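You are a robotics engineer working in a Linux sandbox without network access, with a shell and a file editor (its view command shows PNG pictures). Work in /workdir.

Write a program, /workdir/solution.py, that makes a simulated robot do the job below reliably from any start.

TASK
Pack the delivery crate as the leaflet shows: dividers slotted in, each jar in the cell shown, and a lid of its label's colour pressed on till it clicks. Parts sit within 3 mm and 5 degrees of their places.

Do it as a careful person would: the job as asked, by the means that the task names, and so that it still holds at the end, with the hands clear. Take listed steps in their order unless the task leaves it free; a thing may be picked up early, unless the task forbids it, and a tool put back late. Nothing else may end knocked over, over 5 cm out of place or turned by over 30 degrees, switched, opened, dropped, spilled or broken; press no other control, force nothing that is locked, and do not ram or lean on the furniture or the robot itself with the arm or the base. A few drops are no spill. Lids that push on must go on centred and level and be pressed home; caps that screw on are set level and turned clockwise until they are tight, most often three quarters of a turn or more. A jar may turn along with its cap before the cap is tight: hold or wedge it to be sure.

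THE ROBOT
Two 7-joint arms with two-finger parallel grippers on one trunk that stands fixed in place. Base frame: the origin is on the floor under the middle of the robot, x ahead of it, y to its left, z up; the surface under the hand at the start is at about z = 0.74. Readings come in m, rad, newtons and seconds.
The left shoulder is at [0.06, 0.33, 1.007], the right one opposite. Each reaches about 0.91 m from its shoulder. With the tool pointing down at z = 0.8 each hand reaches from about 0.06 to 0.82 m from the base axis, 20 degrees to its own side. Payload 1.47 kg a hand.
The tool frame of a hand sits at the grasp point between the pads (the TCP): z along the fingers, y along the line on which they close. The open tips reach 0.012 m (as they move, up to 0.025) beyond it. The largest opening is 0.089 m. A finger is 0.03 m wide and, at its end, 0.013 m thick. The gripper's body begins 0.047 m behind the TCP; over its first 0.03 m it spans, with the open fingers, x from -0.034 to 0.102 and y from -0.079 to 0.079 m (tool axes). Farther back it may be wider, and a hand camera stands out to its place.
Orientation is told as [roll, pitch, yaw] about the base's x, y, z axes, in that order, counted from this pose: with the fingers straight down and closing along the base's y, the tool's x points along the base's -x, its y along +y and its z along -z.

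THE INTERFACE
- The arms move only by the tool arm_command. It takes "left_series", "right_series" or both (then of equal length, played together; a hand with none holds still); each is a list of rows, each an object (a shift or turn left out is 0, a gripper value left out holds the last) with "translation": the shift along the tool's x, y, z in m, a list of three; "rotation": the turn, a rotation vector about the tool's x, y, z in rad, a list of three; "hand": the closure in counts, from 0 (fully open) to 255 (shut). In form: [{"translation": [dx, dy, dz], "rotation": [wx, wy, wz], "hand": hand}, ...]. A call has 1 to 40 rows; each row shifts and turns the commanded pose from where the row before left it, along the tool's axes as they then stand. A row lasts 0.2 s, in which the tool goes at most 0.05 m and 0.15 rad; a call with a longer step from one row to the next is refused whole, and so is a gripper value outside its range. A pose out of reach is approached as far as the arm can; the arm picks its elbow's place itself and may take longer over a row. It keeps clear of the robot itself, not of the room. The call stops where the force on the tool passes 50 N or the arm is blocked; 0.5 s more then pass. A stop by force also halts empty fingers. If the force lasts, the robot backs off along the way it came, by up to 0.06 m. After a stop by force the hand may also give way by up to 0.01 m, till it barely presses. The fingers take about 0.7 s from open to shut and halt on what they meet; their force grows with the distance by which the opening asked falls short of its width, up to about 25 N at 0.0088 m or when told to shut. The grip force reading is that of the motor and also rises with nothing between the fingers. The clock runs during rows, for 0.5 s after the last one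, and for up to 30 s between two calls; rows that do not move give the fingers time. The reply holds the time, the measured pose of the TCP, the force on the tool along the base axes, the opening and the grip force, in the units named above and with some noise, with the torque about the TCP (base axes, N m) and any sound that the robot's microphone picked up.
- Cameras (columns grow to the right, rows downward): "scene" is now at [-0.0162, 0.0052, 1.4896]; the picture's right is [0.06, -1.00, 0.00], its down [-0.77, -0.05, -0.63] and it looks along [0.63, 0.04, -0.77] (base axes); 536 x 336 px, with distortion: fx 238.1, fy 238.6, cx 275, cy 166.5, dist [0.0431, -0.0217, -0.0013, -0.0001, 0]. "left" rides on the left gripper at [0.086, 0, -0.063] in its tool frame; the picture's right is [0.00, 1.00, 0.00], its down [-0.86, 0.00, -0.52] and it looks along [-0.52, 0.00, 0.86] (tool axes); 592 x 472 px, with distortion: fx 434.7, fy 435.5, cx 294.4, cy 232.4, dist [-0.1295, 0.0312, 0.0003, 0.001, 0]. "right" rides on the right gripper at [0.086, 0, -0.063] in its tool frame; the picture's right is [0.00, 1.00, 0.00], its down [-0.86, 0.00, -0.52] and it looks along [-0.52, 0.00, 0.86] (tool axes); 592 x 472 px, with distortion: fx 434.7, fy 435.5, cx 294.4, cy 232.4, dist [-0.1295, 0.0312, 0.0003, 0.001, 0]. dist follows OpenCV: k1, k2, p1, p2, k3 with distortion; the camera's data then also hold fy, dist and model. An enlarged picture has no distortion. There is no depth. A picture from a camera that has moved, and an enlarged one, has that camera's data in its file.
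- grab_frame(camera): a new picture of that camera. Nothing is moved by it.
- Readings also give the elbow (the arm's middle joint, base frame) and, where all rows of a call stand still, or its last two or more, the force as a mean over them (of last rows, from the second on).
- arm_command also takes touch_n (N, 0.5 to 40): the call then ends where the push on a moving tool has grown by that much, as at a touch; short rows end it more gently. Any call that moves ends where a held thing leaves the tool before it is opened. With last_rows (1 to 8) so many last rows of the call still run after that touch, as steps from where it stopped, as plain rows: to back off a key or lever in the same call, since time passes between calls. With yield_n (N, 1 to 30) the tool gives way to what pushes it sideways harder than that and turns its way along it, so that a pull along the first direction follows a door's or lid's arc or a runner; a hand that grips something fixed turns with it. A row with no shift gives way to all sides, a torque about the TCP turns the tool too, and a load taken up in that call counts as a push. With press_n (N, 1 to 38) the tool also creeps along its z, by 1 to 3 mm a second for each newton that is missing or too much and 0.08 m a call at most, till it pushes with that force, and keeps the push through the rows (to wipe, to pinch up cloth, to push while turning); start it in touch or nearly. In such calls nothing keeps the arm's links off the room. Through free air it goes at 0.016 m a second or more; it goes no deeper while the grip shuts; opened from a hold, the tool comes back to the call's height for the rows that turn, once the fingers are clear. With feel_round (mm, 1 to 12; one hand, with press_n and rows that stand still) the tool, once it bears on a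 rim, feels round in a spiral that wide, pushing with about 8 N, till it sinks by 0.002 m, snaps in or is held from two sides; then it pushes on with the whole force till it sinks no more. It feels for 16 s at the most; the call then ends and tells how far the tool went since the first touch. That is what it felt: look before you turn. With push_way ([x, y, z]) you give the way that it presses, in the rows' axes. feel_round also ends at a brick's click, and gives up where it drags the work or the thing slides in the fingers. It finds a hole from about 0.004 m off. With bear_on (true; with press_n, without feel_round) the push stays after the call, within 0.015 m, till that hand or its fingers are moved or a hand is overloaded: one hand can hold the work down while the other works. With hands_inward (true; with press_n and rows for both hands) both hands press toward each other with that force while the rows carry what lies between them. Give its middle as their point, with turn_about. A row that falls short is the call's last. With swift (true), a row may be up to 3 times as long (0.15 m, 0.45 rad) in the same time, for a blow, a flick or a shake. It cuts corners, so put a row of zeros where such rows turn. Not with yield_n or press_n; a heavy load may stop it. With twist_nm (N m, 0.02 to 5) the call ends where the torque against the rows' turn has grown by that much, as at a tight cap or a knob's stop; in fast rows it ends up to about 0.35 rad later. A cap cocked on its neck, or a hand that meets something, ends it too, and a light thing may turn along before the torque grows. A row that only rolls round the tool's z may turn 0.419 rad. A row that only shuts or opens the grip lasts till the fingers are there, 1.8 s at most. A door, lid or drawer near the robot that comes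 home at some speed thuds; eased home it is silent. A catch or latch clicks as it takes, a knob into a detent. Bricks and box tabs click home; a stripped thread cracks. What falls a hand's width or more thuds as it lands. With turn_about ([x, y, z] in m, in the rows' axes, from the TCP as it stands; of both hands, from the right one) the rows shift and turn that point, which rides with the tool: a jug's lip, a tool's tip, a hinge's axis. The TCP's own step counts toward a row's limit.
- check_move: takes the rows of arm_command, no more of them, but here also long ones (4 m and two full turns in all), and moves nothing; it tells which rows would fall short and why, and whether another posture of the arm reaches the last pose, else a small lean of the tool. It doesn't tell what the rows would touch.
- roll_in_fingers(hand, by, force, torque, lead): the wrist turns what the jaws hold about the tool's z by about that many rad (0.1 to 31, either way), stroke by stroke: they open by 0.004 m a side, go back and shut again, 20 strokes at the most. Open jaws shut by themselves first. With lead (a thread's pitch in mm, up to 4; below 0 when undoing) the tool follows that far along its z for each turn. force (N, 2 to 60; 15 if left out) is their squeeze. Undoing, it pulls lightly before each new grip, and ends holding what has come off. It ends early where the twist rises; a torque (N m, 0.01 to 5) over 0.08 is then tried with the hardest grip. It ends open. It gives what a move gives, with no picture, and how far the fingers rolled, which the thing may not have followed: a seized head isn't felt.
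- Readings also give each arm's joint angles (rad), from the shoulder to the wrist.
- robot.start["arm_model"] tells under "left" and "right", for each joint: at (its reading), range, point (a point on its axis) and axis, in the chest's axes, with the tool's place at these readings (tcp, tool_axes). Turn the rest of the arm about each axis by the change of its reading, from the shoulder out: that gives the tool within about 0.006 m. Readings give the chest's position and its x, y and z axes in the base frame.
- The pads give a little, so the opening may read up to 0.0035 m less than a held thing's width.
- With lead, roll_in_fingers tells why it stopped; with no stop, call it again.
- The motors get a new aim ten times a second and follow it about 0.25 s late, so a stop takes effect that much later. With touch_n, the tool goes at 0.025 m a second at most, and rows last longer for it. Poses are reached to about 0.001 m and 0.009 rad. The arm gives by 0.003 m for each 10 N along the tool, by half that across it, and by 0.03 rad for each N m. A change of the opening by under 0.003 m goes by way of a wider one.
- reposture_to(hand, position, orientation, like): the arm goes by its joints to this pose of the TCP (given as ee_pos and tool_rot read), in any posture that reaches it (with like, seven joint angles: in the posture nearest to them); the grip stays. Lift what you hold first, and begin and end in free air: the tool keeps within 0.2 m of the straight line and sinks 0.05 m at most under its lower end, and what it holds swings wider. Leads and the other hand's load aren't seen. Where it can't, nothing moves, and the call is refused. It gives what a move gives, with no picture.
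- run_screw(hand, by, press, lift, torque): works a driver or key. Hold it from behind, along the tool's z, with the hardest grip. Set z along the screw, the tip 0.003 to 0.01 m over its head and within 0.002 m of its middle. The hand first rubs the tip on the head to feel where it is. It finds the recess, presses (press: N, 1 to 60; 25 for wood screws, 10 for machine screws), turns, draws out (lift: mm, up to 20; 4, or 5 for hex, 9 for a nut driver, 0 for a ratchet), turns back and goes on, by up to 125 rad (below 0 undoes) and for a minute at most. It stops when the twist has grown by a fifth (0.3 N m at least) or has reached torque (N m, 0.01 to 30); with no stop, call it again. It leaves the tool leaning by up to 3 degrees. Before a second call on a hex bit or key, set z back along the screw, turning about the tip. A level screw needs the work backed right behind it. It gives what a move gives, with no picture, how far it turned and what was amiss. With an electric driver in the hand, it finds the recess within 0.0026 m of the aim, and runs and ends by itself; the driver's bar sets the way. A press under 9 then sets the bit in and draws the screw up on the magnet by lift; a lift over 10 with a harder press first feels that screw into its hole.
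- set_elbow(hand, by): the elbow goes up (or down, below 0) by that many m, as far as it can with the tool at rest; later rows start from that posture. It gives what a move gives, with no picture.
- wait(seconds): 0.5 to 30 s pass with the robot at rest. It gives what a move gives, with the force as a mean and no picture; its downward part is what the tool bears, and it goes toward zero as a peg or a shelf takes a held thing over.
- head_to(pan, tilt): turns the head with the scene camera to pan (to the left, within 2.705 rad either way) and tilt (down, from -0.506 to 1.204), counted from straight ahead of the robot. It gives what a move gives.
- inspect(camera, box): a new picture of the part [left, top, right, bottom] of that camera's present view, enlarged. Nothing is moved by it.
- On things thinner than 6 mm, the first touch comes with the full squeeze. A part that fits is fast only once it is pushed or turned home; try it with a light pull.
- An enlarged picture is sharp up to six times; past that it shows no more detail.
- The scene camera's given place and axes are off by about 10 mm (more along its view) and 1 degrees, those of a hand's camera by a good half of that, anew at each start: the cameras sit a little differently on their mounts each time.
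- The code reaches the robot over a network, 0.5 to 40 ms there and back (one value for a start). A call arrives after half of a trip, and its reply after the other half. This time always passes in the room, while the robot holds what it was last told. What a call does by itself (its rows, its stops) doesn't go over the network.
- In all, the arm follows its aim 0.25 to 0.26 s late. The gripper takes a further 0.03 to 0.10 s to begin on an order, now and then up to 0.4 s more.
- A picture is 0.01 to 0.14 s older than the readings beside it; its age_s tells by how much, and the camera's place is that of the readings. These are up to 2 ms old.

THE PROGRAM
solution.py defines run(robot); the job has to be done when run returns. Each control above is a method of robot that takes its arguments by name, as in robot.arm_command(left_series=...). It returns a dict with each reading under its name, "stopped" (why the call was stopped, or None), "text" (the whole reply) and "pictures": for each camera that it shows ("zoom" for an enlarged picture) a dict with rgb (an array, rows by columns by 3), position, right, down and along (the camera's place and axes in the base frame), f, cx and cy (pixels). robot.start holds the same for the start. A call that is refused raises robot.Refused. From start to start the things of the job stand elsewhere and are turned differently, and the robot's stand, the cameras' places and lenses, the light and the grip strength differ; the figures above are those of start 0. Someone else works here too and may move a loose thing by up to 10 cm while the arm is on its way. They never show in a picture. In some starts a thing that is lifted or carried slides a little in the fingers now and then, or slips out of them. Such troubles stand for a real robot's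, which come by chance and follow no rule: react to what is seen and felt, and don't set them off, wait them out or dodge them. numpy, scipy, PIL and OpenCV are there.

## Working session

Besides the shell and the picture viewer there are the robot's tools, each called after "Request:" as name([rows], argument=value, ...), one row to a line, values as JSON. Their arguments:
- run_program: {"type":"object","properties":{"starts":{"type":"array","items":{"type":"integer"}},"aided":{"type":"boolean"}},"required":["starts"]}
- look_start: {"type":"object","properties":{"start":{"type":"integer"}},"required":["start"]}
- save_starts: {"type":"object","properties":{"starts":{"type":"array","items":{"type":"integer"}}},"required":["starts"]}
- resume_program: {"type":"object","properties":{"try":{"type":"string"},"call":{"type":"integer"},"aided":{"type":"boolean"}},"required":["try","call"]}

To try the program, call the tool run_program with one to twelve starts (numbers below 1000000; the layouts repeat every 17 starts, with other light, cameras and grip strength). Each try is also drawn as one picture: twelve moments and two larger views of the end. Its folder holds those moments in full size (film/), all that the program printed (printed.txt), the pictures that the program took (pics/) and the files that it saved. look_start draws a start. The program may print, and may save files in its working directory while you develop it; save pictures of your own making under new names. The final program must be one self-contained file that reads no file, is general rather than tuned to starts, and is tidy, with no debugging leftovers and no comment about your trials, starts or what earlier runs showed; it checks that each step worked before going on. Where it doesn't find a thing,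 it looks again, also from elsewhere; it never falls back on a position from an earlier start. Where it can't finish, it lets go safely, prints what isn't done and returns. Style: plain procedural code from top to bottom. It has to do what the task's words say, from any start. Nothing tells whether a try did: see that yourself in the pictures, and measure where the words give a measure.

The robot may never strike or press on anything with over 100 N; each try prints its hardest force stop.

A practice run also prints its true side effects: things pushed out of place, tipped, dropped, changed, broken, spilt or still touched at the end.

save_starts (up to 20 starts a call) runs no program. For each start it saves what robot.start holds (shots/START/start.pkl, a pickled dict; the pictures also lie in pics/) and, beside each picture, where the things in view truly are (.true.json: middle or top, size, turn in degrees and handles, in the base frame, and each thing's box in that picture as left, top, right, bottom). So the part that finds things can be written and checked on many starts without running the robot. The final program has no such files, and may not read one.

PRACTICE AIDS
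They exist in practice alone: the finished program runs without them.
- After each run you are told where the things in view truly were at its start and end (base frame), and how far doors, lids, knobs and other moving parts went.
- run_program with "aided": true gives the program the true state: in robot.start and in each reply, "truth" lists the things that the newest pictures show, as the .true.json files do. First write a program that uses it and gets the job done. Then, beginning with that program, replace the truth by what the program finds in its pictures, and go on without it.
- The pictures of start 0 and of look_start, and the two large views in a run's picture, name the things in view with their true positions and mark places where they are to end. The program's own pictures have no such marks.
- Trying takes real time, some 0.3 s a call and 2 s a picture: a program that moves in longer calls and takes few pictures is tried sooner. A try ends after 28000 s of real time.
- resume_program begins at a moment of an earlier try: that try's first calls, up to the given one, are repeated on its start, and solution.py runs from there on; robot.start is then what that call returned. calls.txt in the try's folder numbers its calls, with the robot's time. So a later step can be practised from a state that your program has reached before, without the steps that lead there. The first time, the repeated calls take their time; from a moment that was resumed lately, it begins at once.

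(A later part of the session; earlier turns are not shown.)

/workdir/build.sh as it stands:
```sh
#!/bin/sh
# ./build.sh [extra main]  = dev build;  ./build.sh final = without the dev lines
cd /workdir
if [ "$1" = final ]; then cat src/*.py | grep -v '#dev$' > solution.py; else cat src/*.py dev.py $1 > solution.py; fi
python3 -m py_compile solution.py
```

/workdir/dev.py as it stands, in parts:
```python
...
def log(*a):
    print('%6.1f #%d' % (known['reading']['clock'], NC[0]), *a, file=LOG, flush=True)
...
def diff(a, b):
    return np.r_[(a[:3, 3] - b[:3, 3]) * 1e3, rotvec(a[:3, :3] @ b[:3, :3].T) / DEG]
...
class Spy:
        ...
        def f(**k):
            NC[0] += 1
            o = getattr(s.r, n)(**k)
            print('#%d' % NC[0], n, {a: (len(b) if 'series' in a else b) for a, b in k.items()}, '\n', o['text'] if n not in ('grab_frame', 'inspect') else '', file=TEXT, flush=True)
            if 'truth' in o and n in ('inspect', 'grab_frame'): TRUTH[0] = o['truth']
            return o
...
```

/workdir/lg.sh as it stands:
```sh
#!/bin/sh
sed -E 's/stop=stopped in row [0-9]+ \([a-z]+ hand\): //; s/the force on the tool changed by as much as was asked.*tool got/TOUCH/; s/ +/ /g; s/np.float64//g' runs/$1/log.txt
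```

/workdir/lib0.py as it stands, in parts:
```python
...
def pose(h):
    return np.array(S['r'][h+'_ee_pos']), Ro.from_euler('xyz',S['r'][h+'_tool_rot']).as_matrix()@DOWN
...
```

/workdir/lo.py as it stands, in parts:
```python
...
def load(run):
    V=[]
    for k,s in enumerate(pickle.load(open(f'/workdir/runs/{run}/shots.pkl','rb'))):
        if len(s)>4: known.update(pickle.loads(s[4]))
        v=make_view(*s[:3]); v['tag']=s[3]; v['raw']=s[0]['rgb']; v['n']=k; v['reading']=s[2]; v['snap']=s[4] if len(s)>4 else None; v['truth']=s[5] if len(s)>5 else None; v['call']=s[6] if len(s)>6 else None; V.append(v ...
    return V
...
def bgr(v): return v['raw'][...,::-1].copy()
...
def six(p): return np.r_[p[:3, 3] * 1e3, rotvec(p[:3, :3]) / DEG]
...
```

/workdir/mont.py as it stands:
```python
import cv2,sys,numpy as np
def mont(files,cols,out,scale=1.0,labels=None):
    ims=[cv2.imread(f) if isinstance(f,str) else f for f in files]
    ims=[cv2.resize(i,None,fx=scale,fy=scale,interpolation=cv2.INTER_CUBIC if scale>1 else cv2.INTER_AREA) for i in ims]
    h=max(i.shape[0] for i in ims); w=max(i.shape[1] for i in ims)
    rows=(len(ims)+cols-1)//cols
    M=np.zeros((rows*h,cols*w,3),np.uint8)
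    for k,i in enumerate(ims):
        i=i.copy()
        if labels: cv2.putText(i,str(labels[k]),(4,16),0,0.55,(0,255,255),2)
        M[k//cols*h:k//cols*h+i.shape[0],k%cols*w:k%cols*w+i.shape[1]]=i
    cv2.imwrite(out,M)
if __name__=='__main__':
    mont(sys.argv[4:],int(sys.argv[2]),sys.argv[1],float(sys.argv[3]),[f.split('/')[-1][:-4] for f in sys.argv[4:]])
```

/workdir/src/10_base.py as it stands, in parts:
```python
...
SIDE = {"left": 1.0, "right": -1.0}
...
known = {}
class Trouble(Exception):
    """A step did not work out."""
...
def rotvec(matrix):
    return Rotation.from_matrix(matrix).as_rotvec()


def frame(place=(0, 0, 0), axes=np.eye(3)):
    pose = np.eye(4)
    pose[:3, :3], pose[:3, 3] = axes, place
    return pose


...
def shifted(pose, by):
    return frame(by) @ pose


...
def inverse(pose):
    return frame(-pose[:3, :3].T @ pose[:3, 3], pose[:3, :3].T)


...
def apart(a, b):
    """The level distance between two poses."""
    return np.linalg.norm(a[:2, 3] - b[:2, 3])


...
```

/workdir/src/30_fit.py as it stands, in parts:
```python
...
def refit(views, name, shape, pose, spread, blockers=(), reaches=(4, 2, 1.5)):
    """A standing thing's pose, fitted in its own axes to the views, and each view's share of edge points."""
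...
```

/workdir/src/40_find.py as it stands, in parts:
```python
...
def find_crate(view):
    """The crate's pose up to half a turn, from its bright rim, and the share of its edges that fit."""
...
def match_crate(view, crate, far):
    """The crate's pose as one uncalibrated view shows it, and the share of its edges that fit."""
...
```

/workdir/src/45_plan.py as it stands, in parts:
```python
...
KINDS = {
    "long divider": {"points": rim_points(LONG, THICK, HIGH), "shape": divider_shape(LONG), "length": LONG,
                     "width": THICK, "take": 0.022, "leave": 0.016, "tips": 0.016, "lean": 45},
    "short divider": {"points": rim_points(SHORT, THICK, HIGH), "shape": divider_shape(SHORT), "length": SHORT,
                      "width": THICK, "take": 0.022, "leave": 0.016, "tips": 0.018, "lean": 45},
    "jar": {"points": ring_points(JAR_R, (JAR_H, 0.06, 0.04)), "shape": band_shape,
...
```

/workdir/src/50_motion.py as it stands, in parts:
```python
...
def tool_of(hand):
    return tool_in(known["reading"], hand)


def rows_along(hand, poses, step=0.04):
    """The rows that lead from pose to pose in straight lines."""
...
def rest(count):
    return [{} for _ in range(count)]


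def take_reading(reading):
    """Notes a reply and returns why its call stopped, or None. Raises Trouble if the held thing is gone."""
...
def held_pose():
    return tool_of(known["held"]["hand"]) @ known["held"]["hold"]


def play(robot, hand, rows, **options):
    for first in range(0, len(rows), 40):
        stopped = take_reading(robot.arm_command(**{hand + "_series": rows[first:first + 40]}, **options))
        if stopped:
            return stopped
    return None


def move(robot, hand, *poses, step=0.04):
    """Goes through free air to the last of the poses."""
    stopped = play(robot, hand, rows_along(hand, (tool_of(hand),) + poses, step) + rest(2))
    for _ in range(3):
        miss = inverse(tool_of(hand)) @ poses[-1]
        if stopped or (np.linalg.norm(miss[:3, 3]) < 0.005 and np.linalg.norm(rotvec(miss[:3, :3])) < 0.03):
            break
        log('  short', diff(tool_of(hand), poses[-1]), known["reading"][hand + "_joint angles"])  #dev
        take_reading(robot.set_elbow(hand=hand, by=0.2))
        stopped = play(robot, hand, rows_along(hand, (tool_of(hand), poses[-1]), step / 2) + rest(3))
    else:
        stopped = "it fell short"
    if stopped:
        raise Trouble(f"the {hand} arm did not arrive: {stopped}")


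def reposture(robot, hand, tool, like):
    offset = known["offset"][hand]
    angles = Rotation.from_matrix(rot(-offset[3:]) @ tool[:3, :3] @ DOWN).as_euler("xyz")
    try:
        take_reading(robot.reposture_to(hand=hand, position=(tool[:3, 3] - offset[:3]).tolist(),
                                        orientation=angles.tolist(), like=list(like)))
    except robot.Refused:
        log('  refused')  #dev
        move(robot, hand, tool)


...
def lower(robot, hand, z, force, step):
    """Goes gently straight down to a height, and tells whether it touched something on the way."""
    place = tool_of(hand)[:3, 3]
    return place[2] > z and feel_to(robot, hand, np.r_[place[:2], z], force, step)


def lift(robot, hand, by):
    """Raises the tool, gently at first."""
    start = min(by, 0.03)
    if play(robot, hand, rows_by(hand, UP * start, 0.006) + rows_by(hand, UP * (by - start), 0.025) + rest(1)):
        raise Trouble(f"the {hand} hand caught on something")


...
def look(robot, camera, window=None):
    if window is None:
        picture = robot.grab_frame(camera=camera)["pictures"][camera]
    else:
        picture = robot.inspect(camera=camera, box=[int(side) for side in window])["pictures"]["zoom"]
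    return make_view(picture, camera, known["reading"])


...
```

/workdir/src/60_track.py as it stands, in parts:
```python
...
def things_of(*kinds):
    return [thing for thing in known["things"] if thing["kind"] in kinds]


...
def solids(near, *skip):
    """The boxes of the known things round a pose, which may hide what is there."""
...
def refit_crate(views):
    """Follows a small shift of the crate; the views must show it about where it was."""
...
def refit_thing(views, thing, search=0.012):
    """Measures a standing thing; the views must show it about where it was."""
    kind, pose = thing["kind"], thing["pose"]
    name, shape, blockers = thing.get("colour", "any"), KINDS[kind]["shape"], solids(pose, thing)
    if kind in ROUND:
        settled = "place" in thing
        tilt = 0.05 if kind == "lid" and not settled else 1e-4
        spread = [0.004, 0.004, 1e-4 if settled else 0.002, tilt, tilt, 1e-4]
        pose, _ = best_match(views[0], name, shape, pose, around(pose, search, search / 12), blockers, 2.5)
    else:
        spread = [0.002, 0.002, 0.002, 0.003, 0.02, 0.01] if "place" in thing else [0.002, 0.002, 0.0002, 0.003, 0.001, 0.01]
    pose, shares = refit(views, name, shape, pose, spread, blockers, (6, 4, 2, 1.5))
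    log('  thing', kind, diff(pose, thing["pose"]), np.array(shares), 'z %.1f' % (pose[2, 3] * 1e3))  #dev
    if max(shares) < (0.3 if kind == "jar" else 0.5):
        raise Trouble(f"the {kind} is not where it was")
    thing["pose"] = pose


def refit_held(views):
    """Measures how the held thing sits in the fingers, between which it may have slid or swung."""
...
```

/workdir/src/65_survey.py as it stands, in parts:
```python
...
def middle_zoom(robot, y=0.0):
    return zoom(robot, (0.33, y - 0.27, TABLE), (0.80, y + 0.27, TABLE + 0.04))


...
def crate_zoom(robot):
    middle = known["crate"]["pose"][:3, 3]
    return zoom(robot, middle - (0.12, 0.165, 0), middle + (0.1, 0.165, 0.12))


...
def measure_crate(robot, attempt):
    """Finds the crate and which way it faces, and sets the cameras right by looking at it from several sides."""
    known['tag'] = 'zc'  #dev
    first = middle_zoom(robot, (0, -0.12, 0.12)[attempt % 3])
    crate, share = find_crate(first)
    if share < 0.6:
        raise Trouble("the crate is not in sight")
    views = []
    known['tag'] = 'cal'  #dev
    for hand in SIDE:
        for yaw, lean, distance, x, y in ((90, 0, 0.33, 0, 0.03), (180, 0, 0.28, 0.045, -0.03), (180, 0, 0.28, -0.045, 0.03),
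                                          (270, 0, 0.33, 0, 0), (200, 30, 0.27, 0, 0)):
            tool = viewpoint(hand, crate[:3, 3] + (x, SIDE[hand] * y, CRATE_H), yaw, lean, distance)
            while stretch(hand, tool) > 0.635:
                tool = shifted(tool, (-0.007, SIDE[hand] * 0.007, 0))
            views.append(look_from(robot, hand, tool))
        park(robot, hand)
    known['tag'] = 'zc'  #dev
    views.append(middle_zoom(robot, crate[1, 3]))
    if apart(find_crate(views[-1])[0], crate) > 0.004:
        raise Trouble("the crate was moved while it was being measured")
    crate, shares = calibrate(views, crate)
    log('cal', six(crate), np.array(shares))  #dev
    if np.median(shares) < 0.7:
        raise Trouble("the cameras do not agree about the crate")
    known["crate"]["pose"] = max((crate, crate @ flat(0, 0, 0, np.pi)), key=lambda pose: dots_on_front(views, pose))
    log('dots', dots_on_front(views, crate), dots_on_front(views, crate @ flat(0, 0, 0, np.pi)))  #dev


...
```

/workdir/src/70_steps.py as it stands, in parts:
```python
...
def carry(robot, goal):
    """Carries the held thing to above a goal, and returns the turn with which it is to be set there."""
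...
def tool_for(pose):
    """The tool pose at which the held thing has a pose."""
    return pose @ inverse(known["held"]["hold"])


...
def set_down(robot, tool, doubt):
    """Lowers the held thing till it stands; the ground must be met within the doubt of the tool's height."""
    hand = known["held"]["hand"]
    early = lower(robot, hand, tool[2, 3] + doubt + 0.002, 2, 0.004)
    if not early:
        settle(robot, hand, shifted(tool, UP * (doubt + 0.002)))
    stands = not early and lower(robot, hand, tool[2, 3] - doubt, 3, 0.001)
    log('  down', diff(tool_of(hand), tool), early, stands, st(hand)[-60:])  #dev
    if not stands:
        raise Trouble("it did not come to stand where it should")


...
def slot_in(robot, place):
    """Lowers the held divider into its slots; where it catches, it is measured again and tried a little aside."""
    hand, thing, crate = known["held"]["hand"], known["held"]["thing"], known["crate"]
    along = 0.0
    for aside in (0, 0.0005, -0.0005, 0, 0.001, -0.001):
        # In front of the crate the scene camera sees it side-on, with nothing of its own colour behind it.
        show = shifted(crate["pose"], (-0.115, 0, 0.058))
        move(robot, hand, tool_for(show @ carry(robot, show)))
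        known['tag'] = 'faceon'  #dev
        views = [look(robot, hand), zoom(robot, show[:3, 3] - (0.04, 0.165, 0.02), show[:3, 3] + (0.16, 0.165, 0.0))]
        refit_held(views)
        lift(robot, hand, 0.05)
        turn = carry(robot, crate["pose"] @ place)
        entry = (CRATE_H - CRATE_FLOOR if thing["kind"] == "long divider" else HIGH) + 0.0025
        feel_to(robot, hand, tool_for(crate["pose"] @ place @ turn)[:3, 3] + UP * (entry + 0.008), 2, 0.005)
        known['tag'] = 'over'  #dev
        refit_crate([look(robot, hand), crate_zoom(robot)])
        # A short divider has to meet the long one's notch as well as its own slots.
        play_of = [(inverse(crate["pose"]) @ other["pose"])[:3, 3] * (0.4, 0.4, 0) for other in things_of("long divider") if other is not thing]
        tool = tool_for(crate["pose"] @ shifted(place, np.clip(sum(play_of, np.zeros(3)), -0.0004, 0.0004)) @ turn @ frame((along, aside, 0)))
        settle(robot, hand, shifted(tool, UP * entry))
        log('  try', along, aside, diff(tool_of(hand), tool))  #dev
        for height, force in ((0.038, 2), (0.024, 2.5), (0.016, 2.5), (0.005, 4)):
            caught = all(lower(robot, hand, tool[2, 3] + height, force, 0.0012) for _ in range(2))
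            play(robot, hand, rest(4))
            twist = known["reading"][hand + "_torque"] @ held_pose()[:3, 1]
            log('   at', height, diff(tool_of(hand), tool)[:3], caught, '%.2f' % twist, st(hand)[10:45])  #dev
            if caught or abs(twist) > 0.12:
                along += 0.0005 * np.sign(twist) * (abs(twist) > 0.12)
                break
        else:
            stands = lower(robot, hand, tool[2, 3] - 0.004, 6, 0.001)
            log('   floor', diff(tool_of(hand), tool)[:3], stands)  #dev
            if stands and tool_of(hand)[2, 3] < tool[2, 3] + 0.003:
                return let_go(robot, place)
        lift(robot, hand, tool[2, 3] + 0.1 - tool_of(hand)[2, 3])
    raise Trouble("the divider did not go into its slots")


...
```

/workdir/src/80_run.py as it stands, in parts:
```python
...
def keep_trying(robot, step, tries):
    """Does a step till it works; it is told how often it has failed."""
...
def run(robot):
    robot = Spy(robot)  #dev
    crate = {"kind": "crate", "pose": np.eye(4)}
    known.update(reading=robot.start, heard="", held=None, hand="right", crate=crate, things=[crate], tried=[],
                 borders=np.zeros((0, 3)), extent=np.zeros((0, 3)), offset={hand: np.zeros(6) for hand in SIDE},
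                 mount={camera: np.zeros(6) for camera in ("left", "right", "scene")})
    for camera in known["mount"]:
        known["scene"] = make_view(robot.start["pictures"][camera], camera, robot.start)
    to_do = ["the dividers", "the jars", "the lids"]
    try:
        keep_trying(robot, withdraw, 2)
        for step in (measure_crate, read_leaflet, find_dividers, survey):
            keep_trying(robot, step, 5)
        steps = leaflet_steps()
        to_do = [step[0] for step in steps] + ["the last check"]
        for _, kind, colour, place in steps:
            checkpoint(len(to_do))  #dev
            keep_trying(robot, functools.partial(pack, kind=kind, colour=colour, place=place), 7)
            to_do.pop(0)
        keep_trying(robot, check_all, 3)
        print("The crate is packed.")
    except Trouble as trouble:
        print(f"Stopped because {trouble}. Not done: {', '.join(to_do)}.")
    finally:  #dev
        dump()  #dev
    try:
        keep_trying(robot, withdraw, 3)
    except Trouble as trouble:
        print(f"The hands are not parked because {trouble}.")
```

```bash
cd /workdir
./lg.sh 013_start20 | grep -v -E "   at|found" | cut -c1-170 | sed -n '71,200p' | grep -v -E "thing short|crate \[" | tail -42; grep -A24 "^#98 " runs/013_start20/text.txt | grep -E "^#|left_(ee|cont|torq)|heard|stop|reach"; grep -A24 "^#139 " runs/013_start20/text.txt | grep -E "^#|left_(ee|cont|torq)|heard|stop|reach"; grep -B22 "heard: thud" runs/013_start20/text.txt | grep -E "^#|heard"
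```

```text
 704.6 #393 held [ 0.96 -0.48 -3.02 -0.07 -2.71 0.07] [0.7 0.95]
 718.7 #399 try 0.0 0 [ 0.12 -0.11 44.13 0.18 -0.09 0.1 ]
 722.8 #402 at 0.038 [ 0.32 -0.21 41.53] True 0.07 F=[-0.11, 0.72, 1.48] T=[0.05, -0.0
 730.2 #407 held [ 0.16 -0.05 -0.2 -0.07 -0.45 0.1 ] [0.75 0.98]
 742.5 #416 try 0.0 0.0005 [ 0.38 0.08 45.49 -0.26 -0.13 -0.04]
 746.0 #419 at 0.038 [-0.12 0.28 45.19] True 0.03 F=[0.07, 0.19, 0.16] T=[-0.01, -0.0
 753.5 #424 held [ 1.88 0.35 -2.68 -0.08 -3.48 -0.03] [0.89 0.87]
 763.7 #430 try 0.0 -0.0005 [-0.17 -0.45 44.09 0.09 -0. 0.02]
 767.9 #433 at 0.038 [-0.37 -0.05 41.79] True 0.08 F=[0.09, 0.03, 0.48] T=[-0.01, -0.0
 775.4 #438 held [ 0.23 -0.35 -0.94 -0.05 -0.29 0.04] [0.91 0.97]
 786.2 #445 try 0.0 0 [-0.23 0.39 44.93 0.07 0.06 -0.15]
 790.6 #448 at 0.038 [ 0.27 -0.11 40.63] True 0.08 F=[0.06, 0.06, 1.33] T=[0.03, -0.08
 798.0 #453 held [ 0.24 0.27 0.39 -0.1 -0.03 -0.04] [0.97 0.96]
 808.0 #459 try 0.0 0.001 [-0.24 -0.26 44.96 -0.14 -0.19 -0.04]
 812.3 #462 at 0.038 [ 0.16 -0.76 41.16] True 0.01 F=[0.02, 0.07, 0.19] T=[-0.01, -0.0
 819.8 #467 held [ 0.37 -0.35 -0.29 -0.02 -0.03 0.05] [0.98 0.97]
 829.8 #473 try 0.0 -0.001 [ 0.04 0.21 44.26 -0.2 -0.1 0.04]
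 834.1 #476 at 0.038 [-0.16 0.41 40.76] True 0.10 F=[0.0, 0.12, 1.5] T=[0.02, -0.1, -
 836.5 #477 TROUBLE the divider did not go into its slots None thud
 846.6 #484 held [ 0.52 0.31 -1.24 -0. -1.85 -0.01] [0.87 0.95]
 856.5 #490 try 0.0 0 [ 0.16 0.14 44.69 0.12 0.2 -0.16]
 860.6 #493 at 0.038 [-0.24 0.44 41.89] True -0.02 F=[-0.14, 0.11, 0.29] T=[-0.01, 0.0
 868.1 #498 held [ 0.08 -0.23 -0.39 -0.03 -0.06 -0. ] [0.97 0.97]
 878.3 #504 try 0.0 0.0005 [ 0.03 -0.1 44.23 0.15 0.15 0.01]
 882.5 #507 at 0.038 [ 0.03 0.7 41.73] True 0.01 F=[0.22, -0.23, 0.68] T=[0.01, -0.0
 890.0 #512 held [ 0.32 0.06 -0.44 -0.04 -0.23 -0.01] [0.97 0.95]
 899.9 #518 try 0.0 -0.0005 [-0.11 -0.12 44.66 -0.06 0.07 0.05]
 904.2 #521 at 0.038 [ 0.29 -0.32 41.16] True 0.01 F=[0.02, 0.02, 0.6] T=[0.0, -0.01, 
 911.7 #526 held [ 0.25 -0.04 -0.16 -0.02 0.02 -0.03] [0.99 0.95]
 922.3 #533 try 0.0 0 [-0.47 0.13 44.87 0.01 -0.05 -0.11]
 926.4 #536 at 0.038 [ 0.33 0.13 41.27] True 0.05 F=[-0.17, 0.05, 0.87] T=[0.01, -0.0
 933.9 #541 held [ 0.48 0.04 0.78 -0.05 0.1 0.04] [0.96 0.85]
 943.9 #547 try 0.0 0.001 [-0.31 -0.37 44.7 0.24 0.26 -0.07]
 947.9 #550 at 0.038 [-0.21 -0.17 42.8 ] True 0.09 F=[0.04, 0.03, 1.13] T=[0.0, -0.09,
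 955.4 #553 short [-0.3 1.18 0.31 3.94 -0.35 -0.17] [0.447, -0.089, 0.017, 2.615, 1.155, 0.611, -2.047]
 957.5 #555 short [ 0. 0.28 -0.49 3.92 0.16 -0.17] [0.445, -0.082, 0.017, 2.608, 1.152, 0.618, -2.042]
 959.8 #557 short [ 0.4 -0.52 -0.69 3.46 0.13 -0.28] [0.445, -0.079, 0.016, 2.608, 1.168, 0.62, -2.056]
 961.9 #559 TROUBLE the left arm did not arrive: it fell short None thud
 971.0 #563 short [ 1.43 -2.94 0.73 3.51 0.27 -0.46] [0.417, -0.229, 0.028, 2.599, 0.984, 0.712, -1.84]
 973.1 #565 short [-0.47 0.16 0.73 3.57 0.29 -0. ] [0.415, -0.241, 0.028, 2.611, 0.984, 0.709, -1.836]
 975.4 #567 short [-0.67 -0.04 -0.37 3.65 -0.28 -0.49] [0.417, -0.239, 0.028, 2.613, 0.988, 0.705, -1.85]
 977.5 #569 TROUBLE the left arm did not arrive: it fell short None thud
#98 arm_command {'left_series': 9, 'touch_n': 6} 
left_ee_pos: [0.5055, 0.0406, 0.7918]
left_contact_force: [-1.1, -2.0, 2.6]
left_torque: [0.2, 0.07, -0.11]
#99 arm_command {'left_series': 10} 
left_ee_pos: [0.5066, 0.0409, 0.8888]
#139 arm_command {'left_series': 10} 
left_ee_pos: [0.3873, 0.0746, 0.8949]
left_contact_force: [0.7, 0.1, -0.3]
left_torque: [-0.02, 0.03, 0.02]
heard: thud
heard: thud
```

```bash
cd /workdir && cat > t22.py <<'E'
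from lo import *
V=load('013_start31')
for v in [v for v in V if v['tag']=='zc'][:4]:
    p,q=find_crate(v); print(v['n'],six(p),q)
V=load('013_start20')
S=[v for v in V if v['tag']=='faceon' and v['camera']=='scene'][2:5]+[v for v in V if v['tag']=='zc'][4:6]+[v for v in V if v['tag']=='over'][4:5]
mont([bgr(v) for v in S],3,'tmp/a.png',0.9,['%d %s'%(v['n'],v['tag']) for v in S])
E
python3 t22.py
```

```text
3 [506.36  18.8  740.    -0.    -0.   -90.63] 0.9266409266409267
14 [497.39  20.84 740.    -0.    -0.   -90.78] 0.8185328185328186
15 [506.55  18.82 740.    -0.    -0.   -90.64] 0.9343629343629344
26 [497.36  20.94 740.    -0.    -0.   -90.76] 0.8185328185328186
```

View /workdir/tmp/a.png

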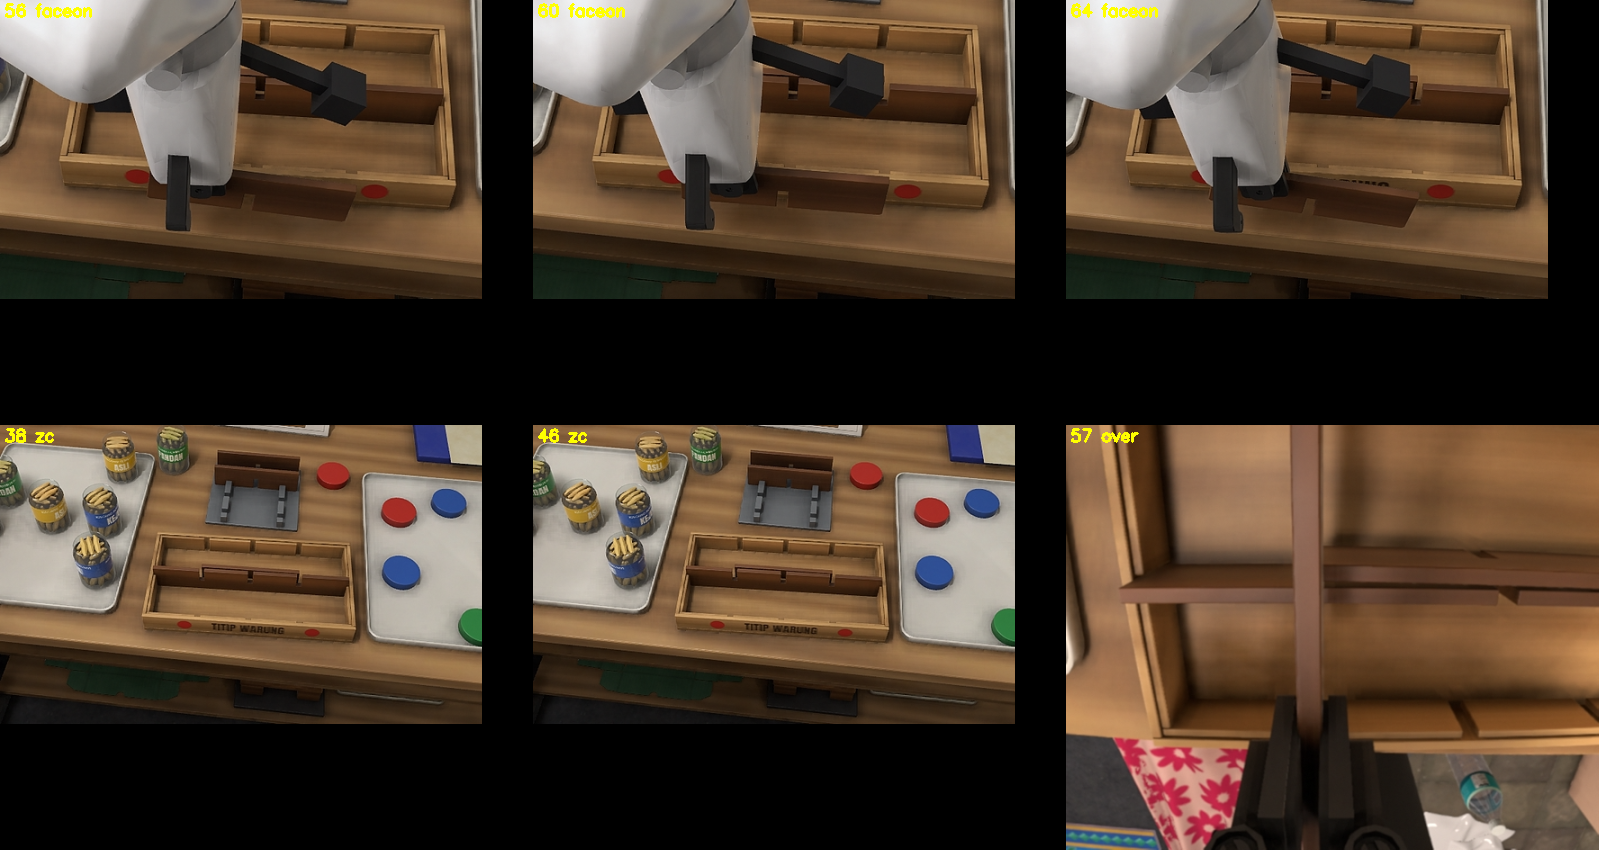

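```bash
cd /workdir && grep -E "held|PLACED|try |floor|press" runs/013_start18/log.txt | cut -c1-110 | sed -E 's/ +/ /g' | head -48; cat > ed.py <<'E'
def sub(f,a,b,n=1):
    p='/workdir/src/'+f if not f.startswith('/') else f
    s=open(p).read(); assert a in s,(f,a[:60]); open(p,'w').write(s.replace(a,b) if n==0 else s.replace(a,b,n))
def cut(f,a,b,new):
    p='/workdir/src/'+f; s=open(p).read(); i=s.index(a); j=s.index(b,i) if b else len(s); open(p,'w').write(s[:i]+new+s[j:])
E
python3 - <<'E'
import sys; sys.path.insert(0,'/workdir')
from ed import *
sub('10_base.py','''    return frame(-pose[:3, :3].T @ pose[:3, 3], pose[:3, :3].T)''','''    return np.linalg.inv(pose)''')
cut('50_motion.py','def move(','def reposture(','''def move(robot, hand, *poses, step=0.04):
    """Goes through free air to the last of the poses."""
    def arrived():
        miss = inverse(tool_of(hand)) @ poses[-1]
        return np.linalg.norm(miss[:3, 3]) < 0.003 and np.linalg.norm(rotvec(miss[:3, :3])) < 0.03

    stopped = play(robot, hand, rows_along(hand, (tool_of(hand),) + poses, step) + rest(3))
    if not stopped and not arrived():
        stopped = play(robot, hand, rest(4))
    for raise_elbow in (False, True):
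        if not stopped and not arrived():
            log('  short', diff(tool_of(hand), poses[-1]), known["reading"][hand + "_joint angles"])  #dev
            if raise_elbow:
                take_reading(robot.set_elbow(hand=hand, by=0.2))
            stopped = play(robot, hand, rows_along(hand, (tool_of(hand), poses[-1]), step / 2) + rest(4))
    if stopped or not arrived():
        raise Trouble(f"the {hand} arm did not arrive")


''')
sub('65_survey.py','''    first = middle_zoom(robot, (0, -0.12, 0.12)[attempt % 3])
''','''    aside = (0, -0.12, 0.12)[attempt % 3]
    first = middle_zoom(robot, aside)
''')
sub('65_survey.py','''    views.append(middle_zoom(robot, crate[1, 3]))
    if apart(find_crate(views[-1])[0], crate) > 0.004:
''','''    views.append(middle_zoom(robot, aside))
    before, share = match_crate(first, crate, 0.012)
    if refit(views[-1:], "wood", crate_shape, before, [1e-4] * 6, reaches=(1.5,))[1][0] < 0.8 * share:
''')
sub('60_track.py','''    if max(shares) < (0.3 if kind == "jar" else 0.5):''','''    if max(shares) < (0.3 if kind == "jar" else 0.5 if kind == "lid" or views[0]["camera"] in SIDE else 0.72):''')
sub('70_steps.py','''tool[2, 3] - doubt, 3, 0.001)''','''tool[2, 3] - doubt - 0.004, 3, 0.001)''')
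cut('70_steps.py','    for aside in (0, 0.0005','        turn = carry(robot, crate["pose"] @ place)','''    for attempt, aside in enumerate((0, 0, 0.0005, -0.0005, 0.001, -0.001)):
        if attempt:
            # Over the crate's far half the scene camera sees it side-on.
            show = shifted(crate["pose"], (0.03, 0, 0.06))
            lower(robot, hand, tool_for(show @ carry(robot, show))[2, 3], 2, 0.005)
            known['tag'] = 'faceon'  #dev
            refit_held([look(robot, hand), crate_zoom(robot)])
            lift(robot, hand, 0.05)
''')
sub('70_steps.py','tool[2, 3] - 0.004, 6, 0.001)','tool[2, 3] - 0.012, 6, 0.001)')
sub('70_steps.py','''        refit_crate([look(robot, hand), crate_zoom(robot)])
        # A short''','''        views = [look(robot, hand), crate_zoom(robot)]
        refit_crate(views)
        _h = known["held"]["hold"]; log('  (own)', *[(six(inverse(held_pose()) @ p), np.array(q)) for p, q in [refit(views, "any", KINDS[thing["kind"]]["shape"], held_pose(), [0.003, 0.0003, 0.003, 0.002, 0.03, 0.003], solids(held_pose(), thing))]][0])  #dev
        # A short''')
sub('80_run.py','''            keep_trying(robot, functools.partial(pack, kind=kind, colour=colour, place=place), 7)
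''','''            if DEV_GO_ON and not dev_step(robot, kind, colour, place): continue  #dev
            if not DEV_GO_ON: keep_trying(robot, functools.partial(pack, kind=kind, colour=colour, place=place), 7)  #dev
''')
E
cat >> dev.py <<'E'
DEV_GO_ON = True
def dev_step(robot, kind, colour, place):
    try:
        if kind == 'lid' and not any('place' in j and apart(j['place'], place) < 0.01 for j in things_of('jar')): return False
        keep_trying(robot, functools.partial(pack, kind=kind, colour=colour, place=place), 3); return True
    except Trouble as e:
        print('FAILED', kind, colour, e); log('FAILED', kind, colour, e); keep_trying(robot, withdraw, 3); return False
E
./build.sh
```

```text
 156.7 #79 held [ 0.16 -0.05 0.91 0. -0.15 -0.16] [0.86 0.92]
 166.9 #88 try 0.0 0 [ 2.07 0.4 38.96 -0.03 -0.16 -0.14]
 188.3 #103 held [ 0.36 -0.13 -9.93 0.02 -0.28 -0.04] [0.96 0.92]
 205.2 #112 try 0.0 0.0005 [ 0.34 0.19 32.33 -0.32 -0.09 -0.32]
 215.7 #121 held [-0.23 0.22 -0.12 0.01 -0.14 -0.07] [0.88 0.89]
 224.6 #128 try 0.0 -0.0005 [-0.08 -0.49 32.83 0.05 -0.01 -0.13]
 239.2 #136 floor [-0.18 1.21 0.73] True
 247.2 #143 PLACED long divider None [-0.55 -0.16 -0.1 0.13 -0.02] 0.6 0.1
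 272.5 #160 held [ 0.25 0.07 0.34 -0.05 0.72 -0.06] [1. 1.]
 284.0 #169 try 0.0 0 [-0.23 -0.11 44.01 0.07 0.13 0.15]
 301.5 #178 floor [0.37 0.39 0.11] True
 310.0 #185 PLACED short divider None [ 0.37 0.73 0.62 -0.57 0.09] 1.0 0.4
 338.9 #202 held [ 0.67 0.04 0.43 -0.04 0.67 -0.05] [0.99 1. ]
 348.5 #208 try 0.0 0 [-0.29 -0.26 44.03 0.06 -0.23 -0.11]
 366.2 #217 floor [ 0.51 -0.46 0.43] True
 374.5 #224 PLACED short divider None [ 0.18 -0.21 0.74 -0.34 -0.09] 0.8 0.2
 406.1 #241 held [ 0.38 0.29 0.34 0. -0.11 -0. ] [0.96 0.98]
 415.9 #247 try 0.0 0 [-0.07 -0.27 43.9 0.03 0.01 -0.16]
 434.0 #256 floor [-0.47 -0.27 0.5 ] True
 442.8 #263 PLACED short divider None [-0.71 0.78 0.4 -0.17 0.09] 1.1 0.1
 472.8 #278 SLIP jar [471.16 184. 836.66 -0.53 -0.13 134.91] stop=stopped in row 11 (left hand): the held 
 472.8 #278 TROUBLE it slipped out of the fingers stopped in row 11 (left hand): the held thing left the tool;
 547.0 #319 held [ 0.61 -0.24 -1.04 0.02 0.28 -0. ] [0.92 0.95]
 569.8 #336 PLACED jar blue [ 0.44 0.35 0.09 0. -0. ] 0.6 0.0
 597.0 #352 held [ 0.3 -0.16 -0.82 0.04 0.08 -0. ] [0.97 0.89]
 618.1 #367 PLACED jar green [-9.79 5.14 0.08 0. -0. ] 11.1 0.0
 653.3 #389 PLACED jar green [ 0.17 0.01 0.09 -0. -0. ] 0.2 0.0
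 684.0 #408 held [-0.79 -0.2 -0.9 0.02 0.18 -0. ] [1. 0.96]
 704.8 #423 PLACED jar red [ 0.68 0.35 0.09 0. -0. ] 0.8 0.2
 733.0 #439 held [ 0.32 -0.32 -8.96 0.05 0.26 -0. ] [1. 1.]
 756.9 #454 PLACED jar yellow [-0.15 0.5 0.1 -0. -0. ] 0.5 1.0
 790.9 #473 held [ 0.17 0.03 -0.26 -0. 0.8 0. ] [0.91]
 798.3 #477 press 2 [ 0.05 -0.2 1.96 -0.12 0.09 -0.01] ool got F=[0.8, 0.1, 0.8] T=[0.02, 0.03, -0.01] w=
 801.0 #478 press 12 [ 0.85 0.6 0.86 -0.12 0.09 -0.01] -0.3, 1.1] T=[0.0, -0.01, 0.0] w=54.3 g=27 {'hear
 808.4 #485 PLACED lid yellow [-0.61 0.57 0.13 -0. -0. ] 0.8 2.9
 838.5 #501 held [-0.3 0.01 -0.35 -0. -1.02 -0. ] [0.79]
 846.4 #505 press 2 [-0.3 -0.18 1.52 -0.17 -0.05 0.12] , -0.8] T=[0.01, -0.02, -0.01] w=54.8 g=28 {'heard
 849.0 #506 press 12 [ 0.4 0.62 1.12 -0.05 -0.36 0.12] tool got F=[0.8, 0.1, 0.4] T=[0.05, 0.0, -0.03] w
 856.6 #513 PLACED lid red [ 0.64 0.63 0.28 -0. -0. ] 0.9 8.6
 890.4 #532 PLACED lid red [-1.24 2.56 0.58 -0. 0. ] 2.9 14.8
```

```bash
cd /workdir && ls && wc -l src/*.py dev.py && cat build.sh lg.sh
```

```text
__pycache__
build.sh
dev.py
ed.py
kin.py
lg.sh
lib0.py
lo.py
main.py
main_div1.py
main_lid.py
main_old2.py
main_x.py
mont.py
off.py
pics
runs
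shots
show.py
solution.py
src
start0
t1.py
t10.py
t11.py
t12.py
t13.py
t14.py
t15.py
t16.py
t17.py
t18.py
t19.py
t2.py
t20.py
t21.py
t22.py
t3.py
t4.py
t5.py
t6.py
t7.py
t8.py
t9.py
tmp
  117 src/10_base.py
  124 src/20_pictures.py
  119 src/30_fit.py
  100 src/35_shapes.py
  191 src/40_find.py
  144 src/45_plan.py
  159 src/50_motion.py
  136 src/60_track.py
  116 src/65_survey.py
  242 src/70_steps.py
  118 src/80_run.py
   44 dev.py
 1610 total
#!/bin/sh
# ./build.sh [extra main]  = dev build;  ./build.sh final = without the dev lines
cd /workdir
if [ "$1" = final ]; then cat src/*.py | grep -v '#dev$' > solution.py; else cat src/*.py dev.py $1 > solution.py; fi
python3 -m py_compile solution.py
#!/bin/sh
sed -E 's/stop=stopped in row [0-9]+ \([a-z]+ hand\): //; s/the force on the tool changed by as much as was asked.*tool got/TOUCH/; s/ +/ /g; s/np.float64//g' runs/$1/log.txt
```

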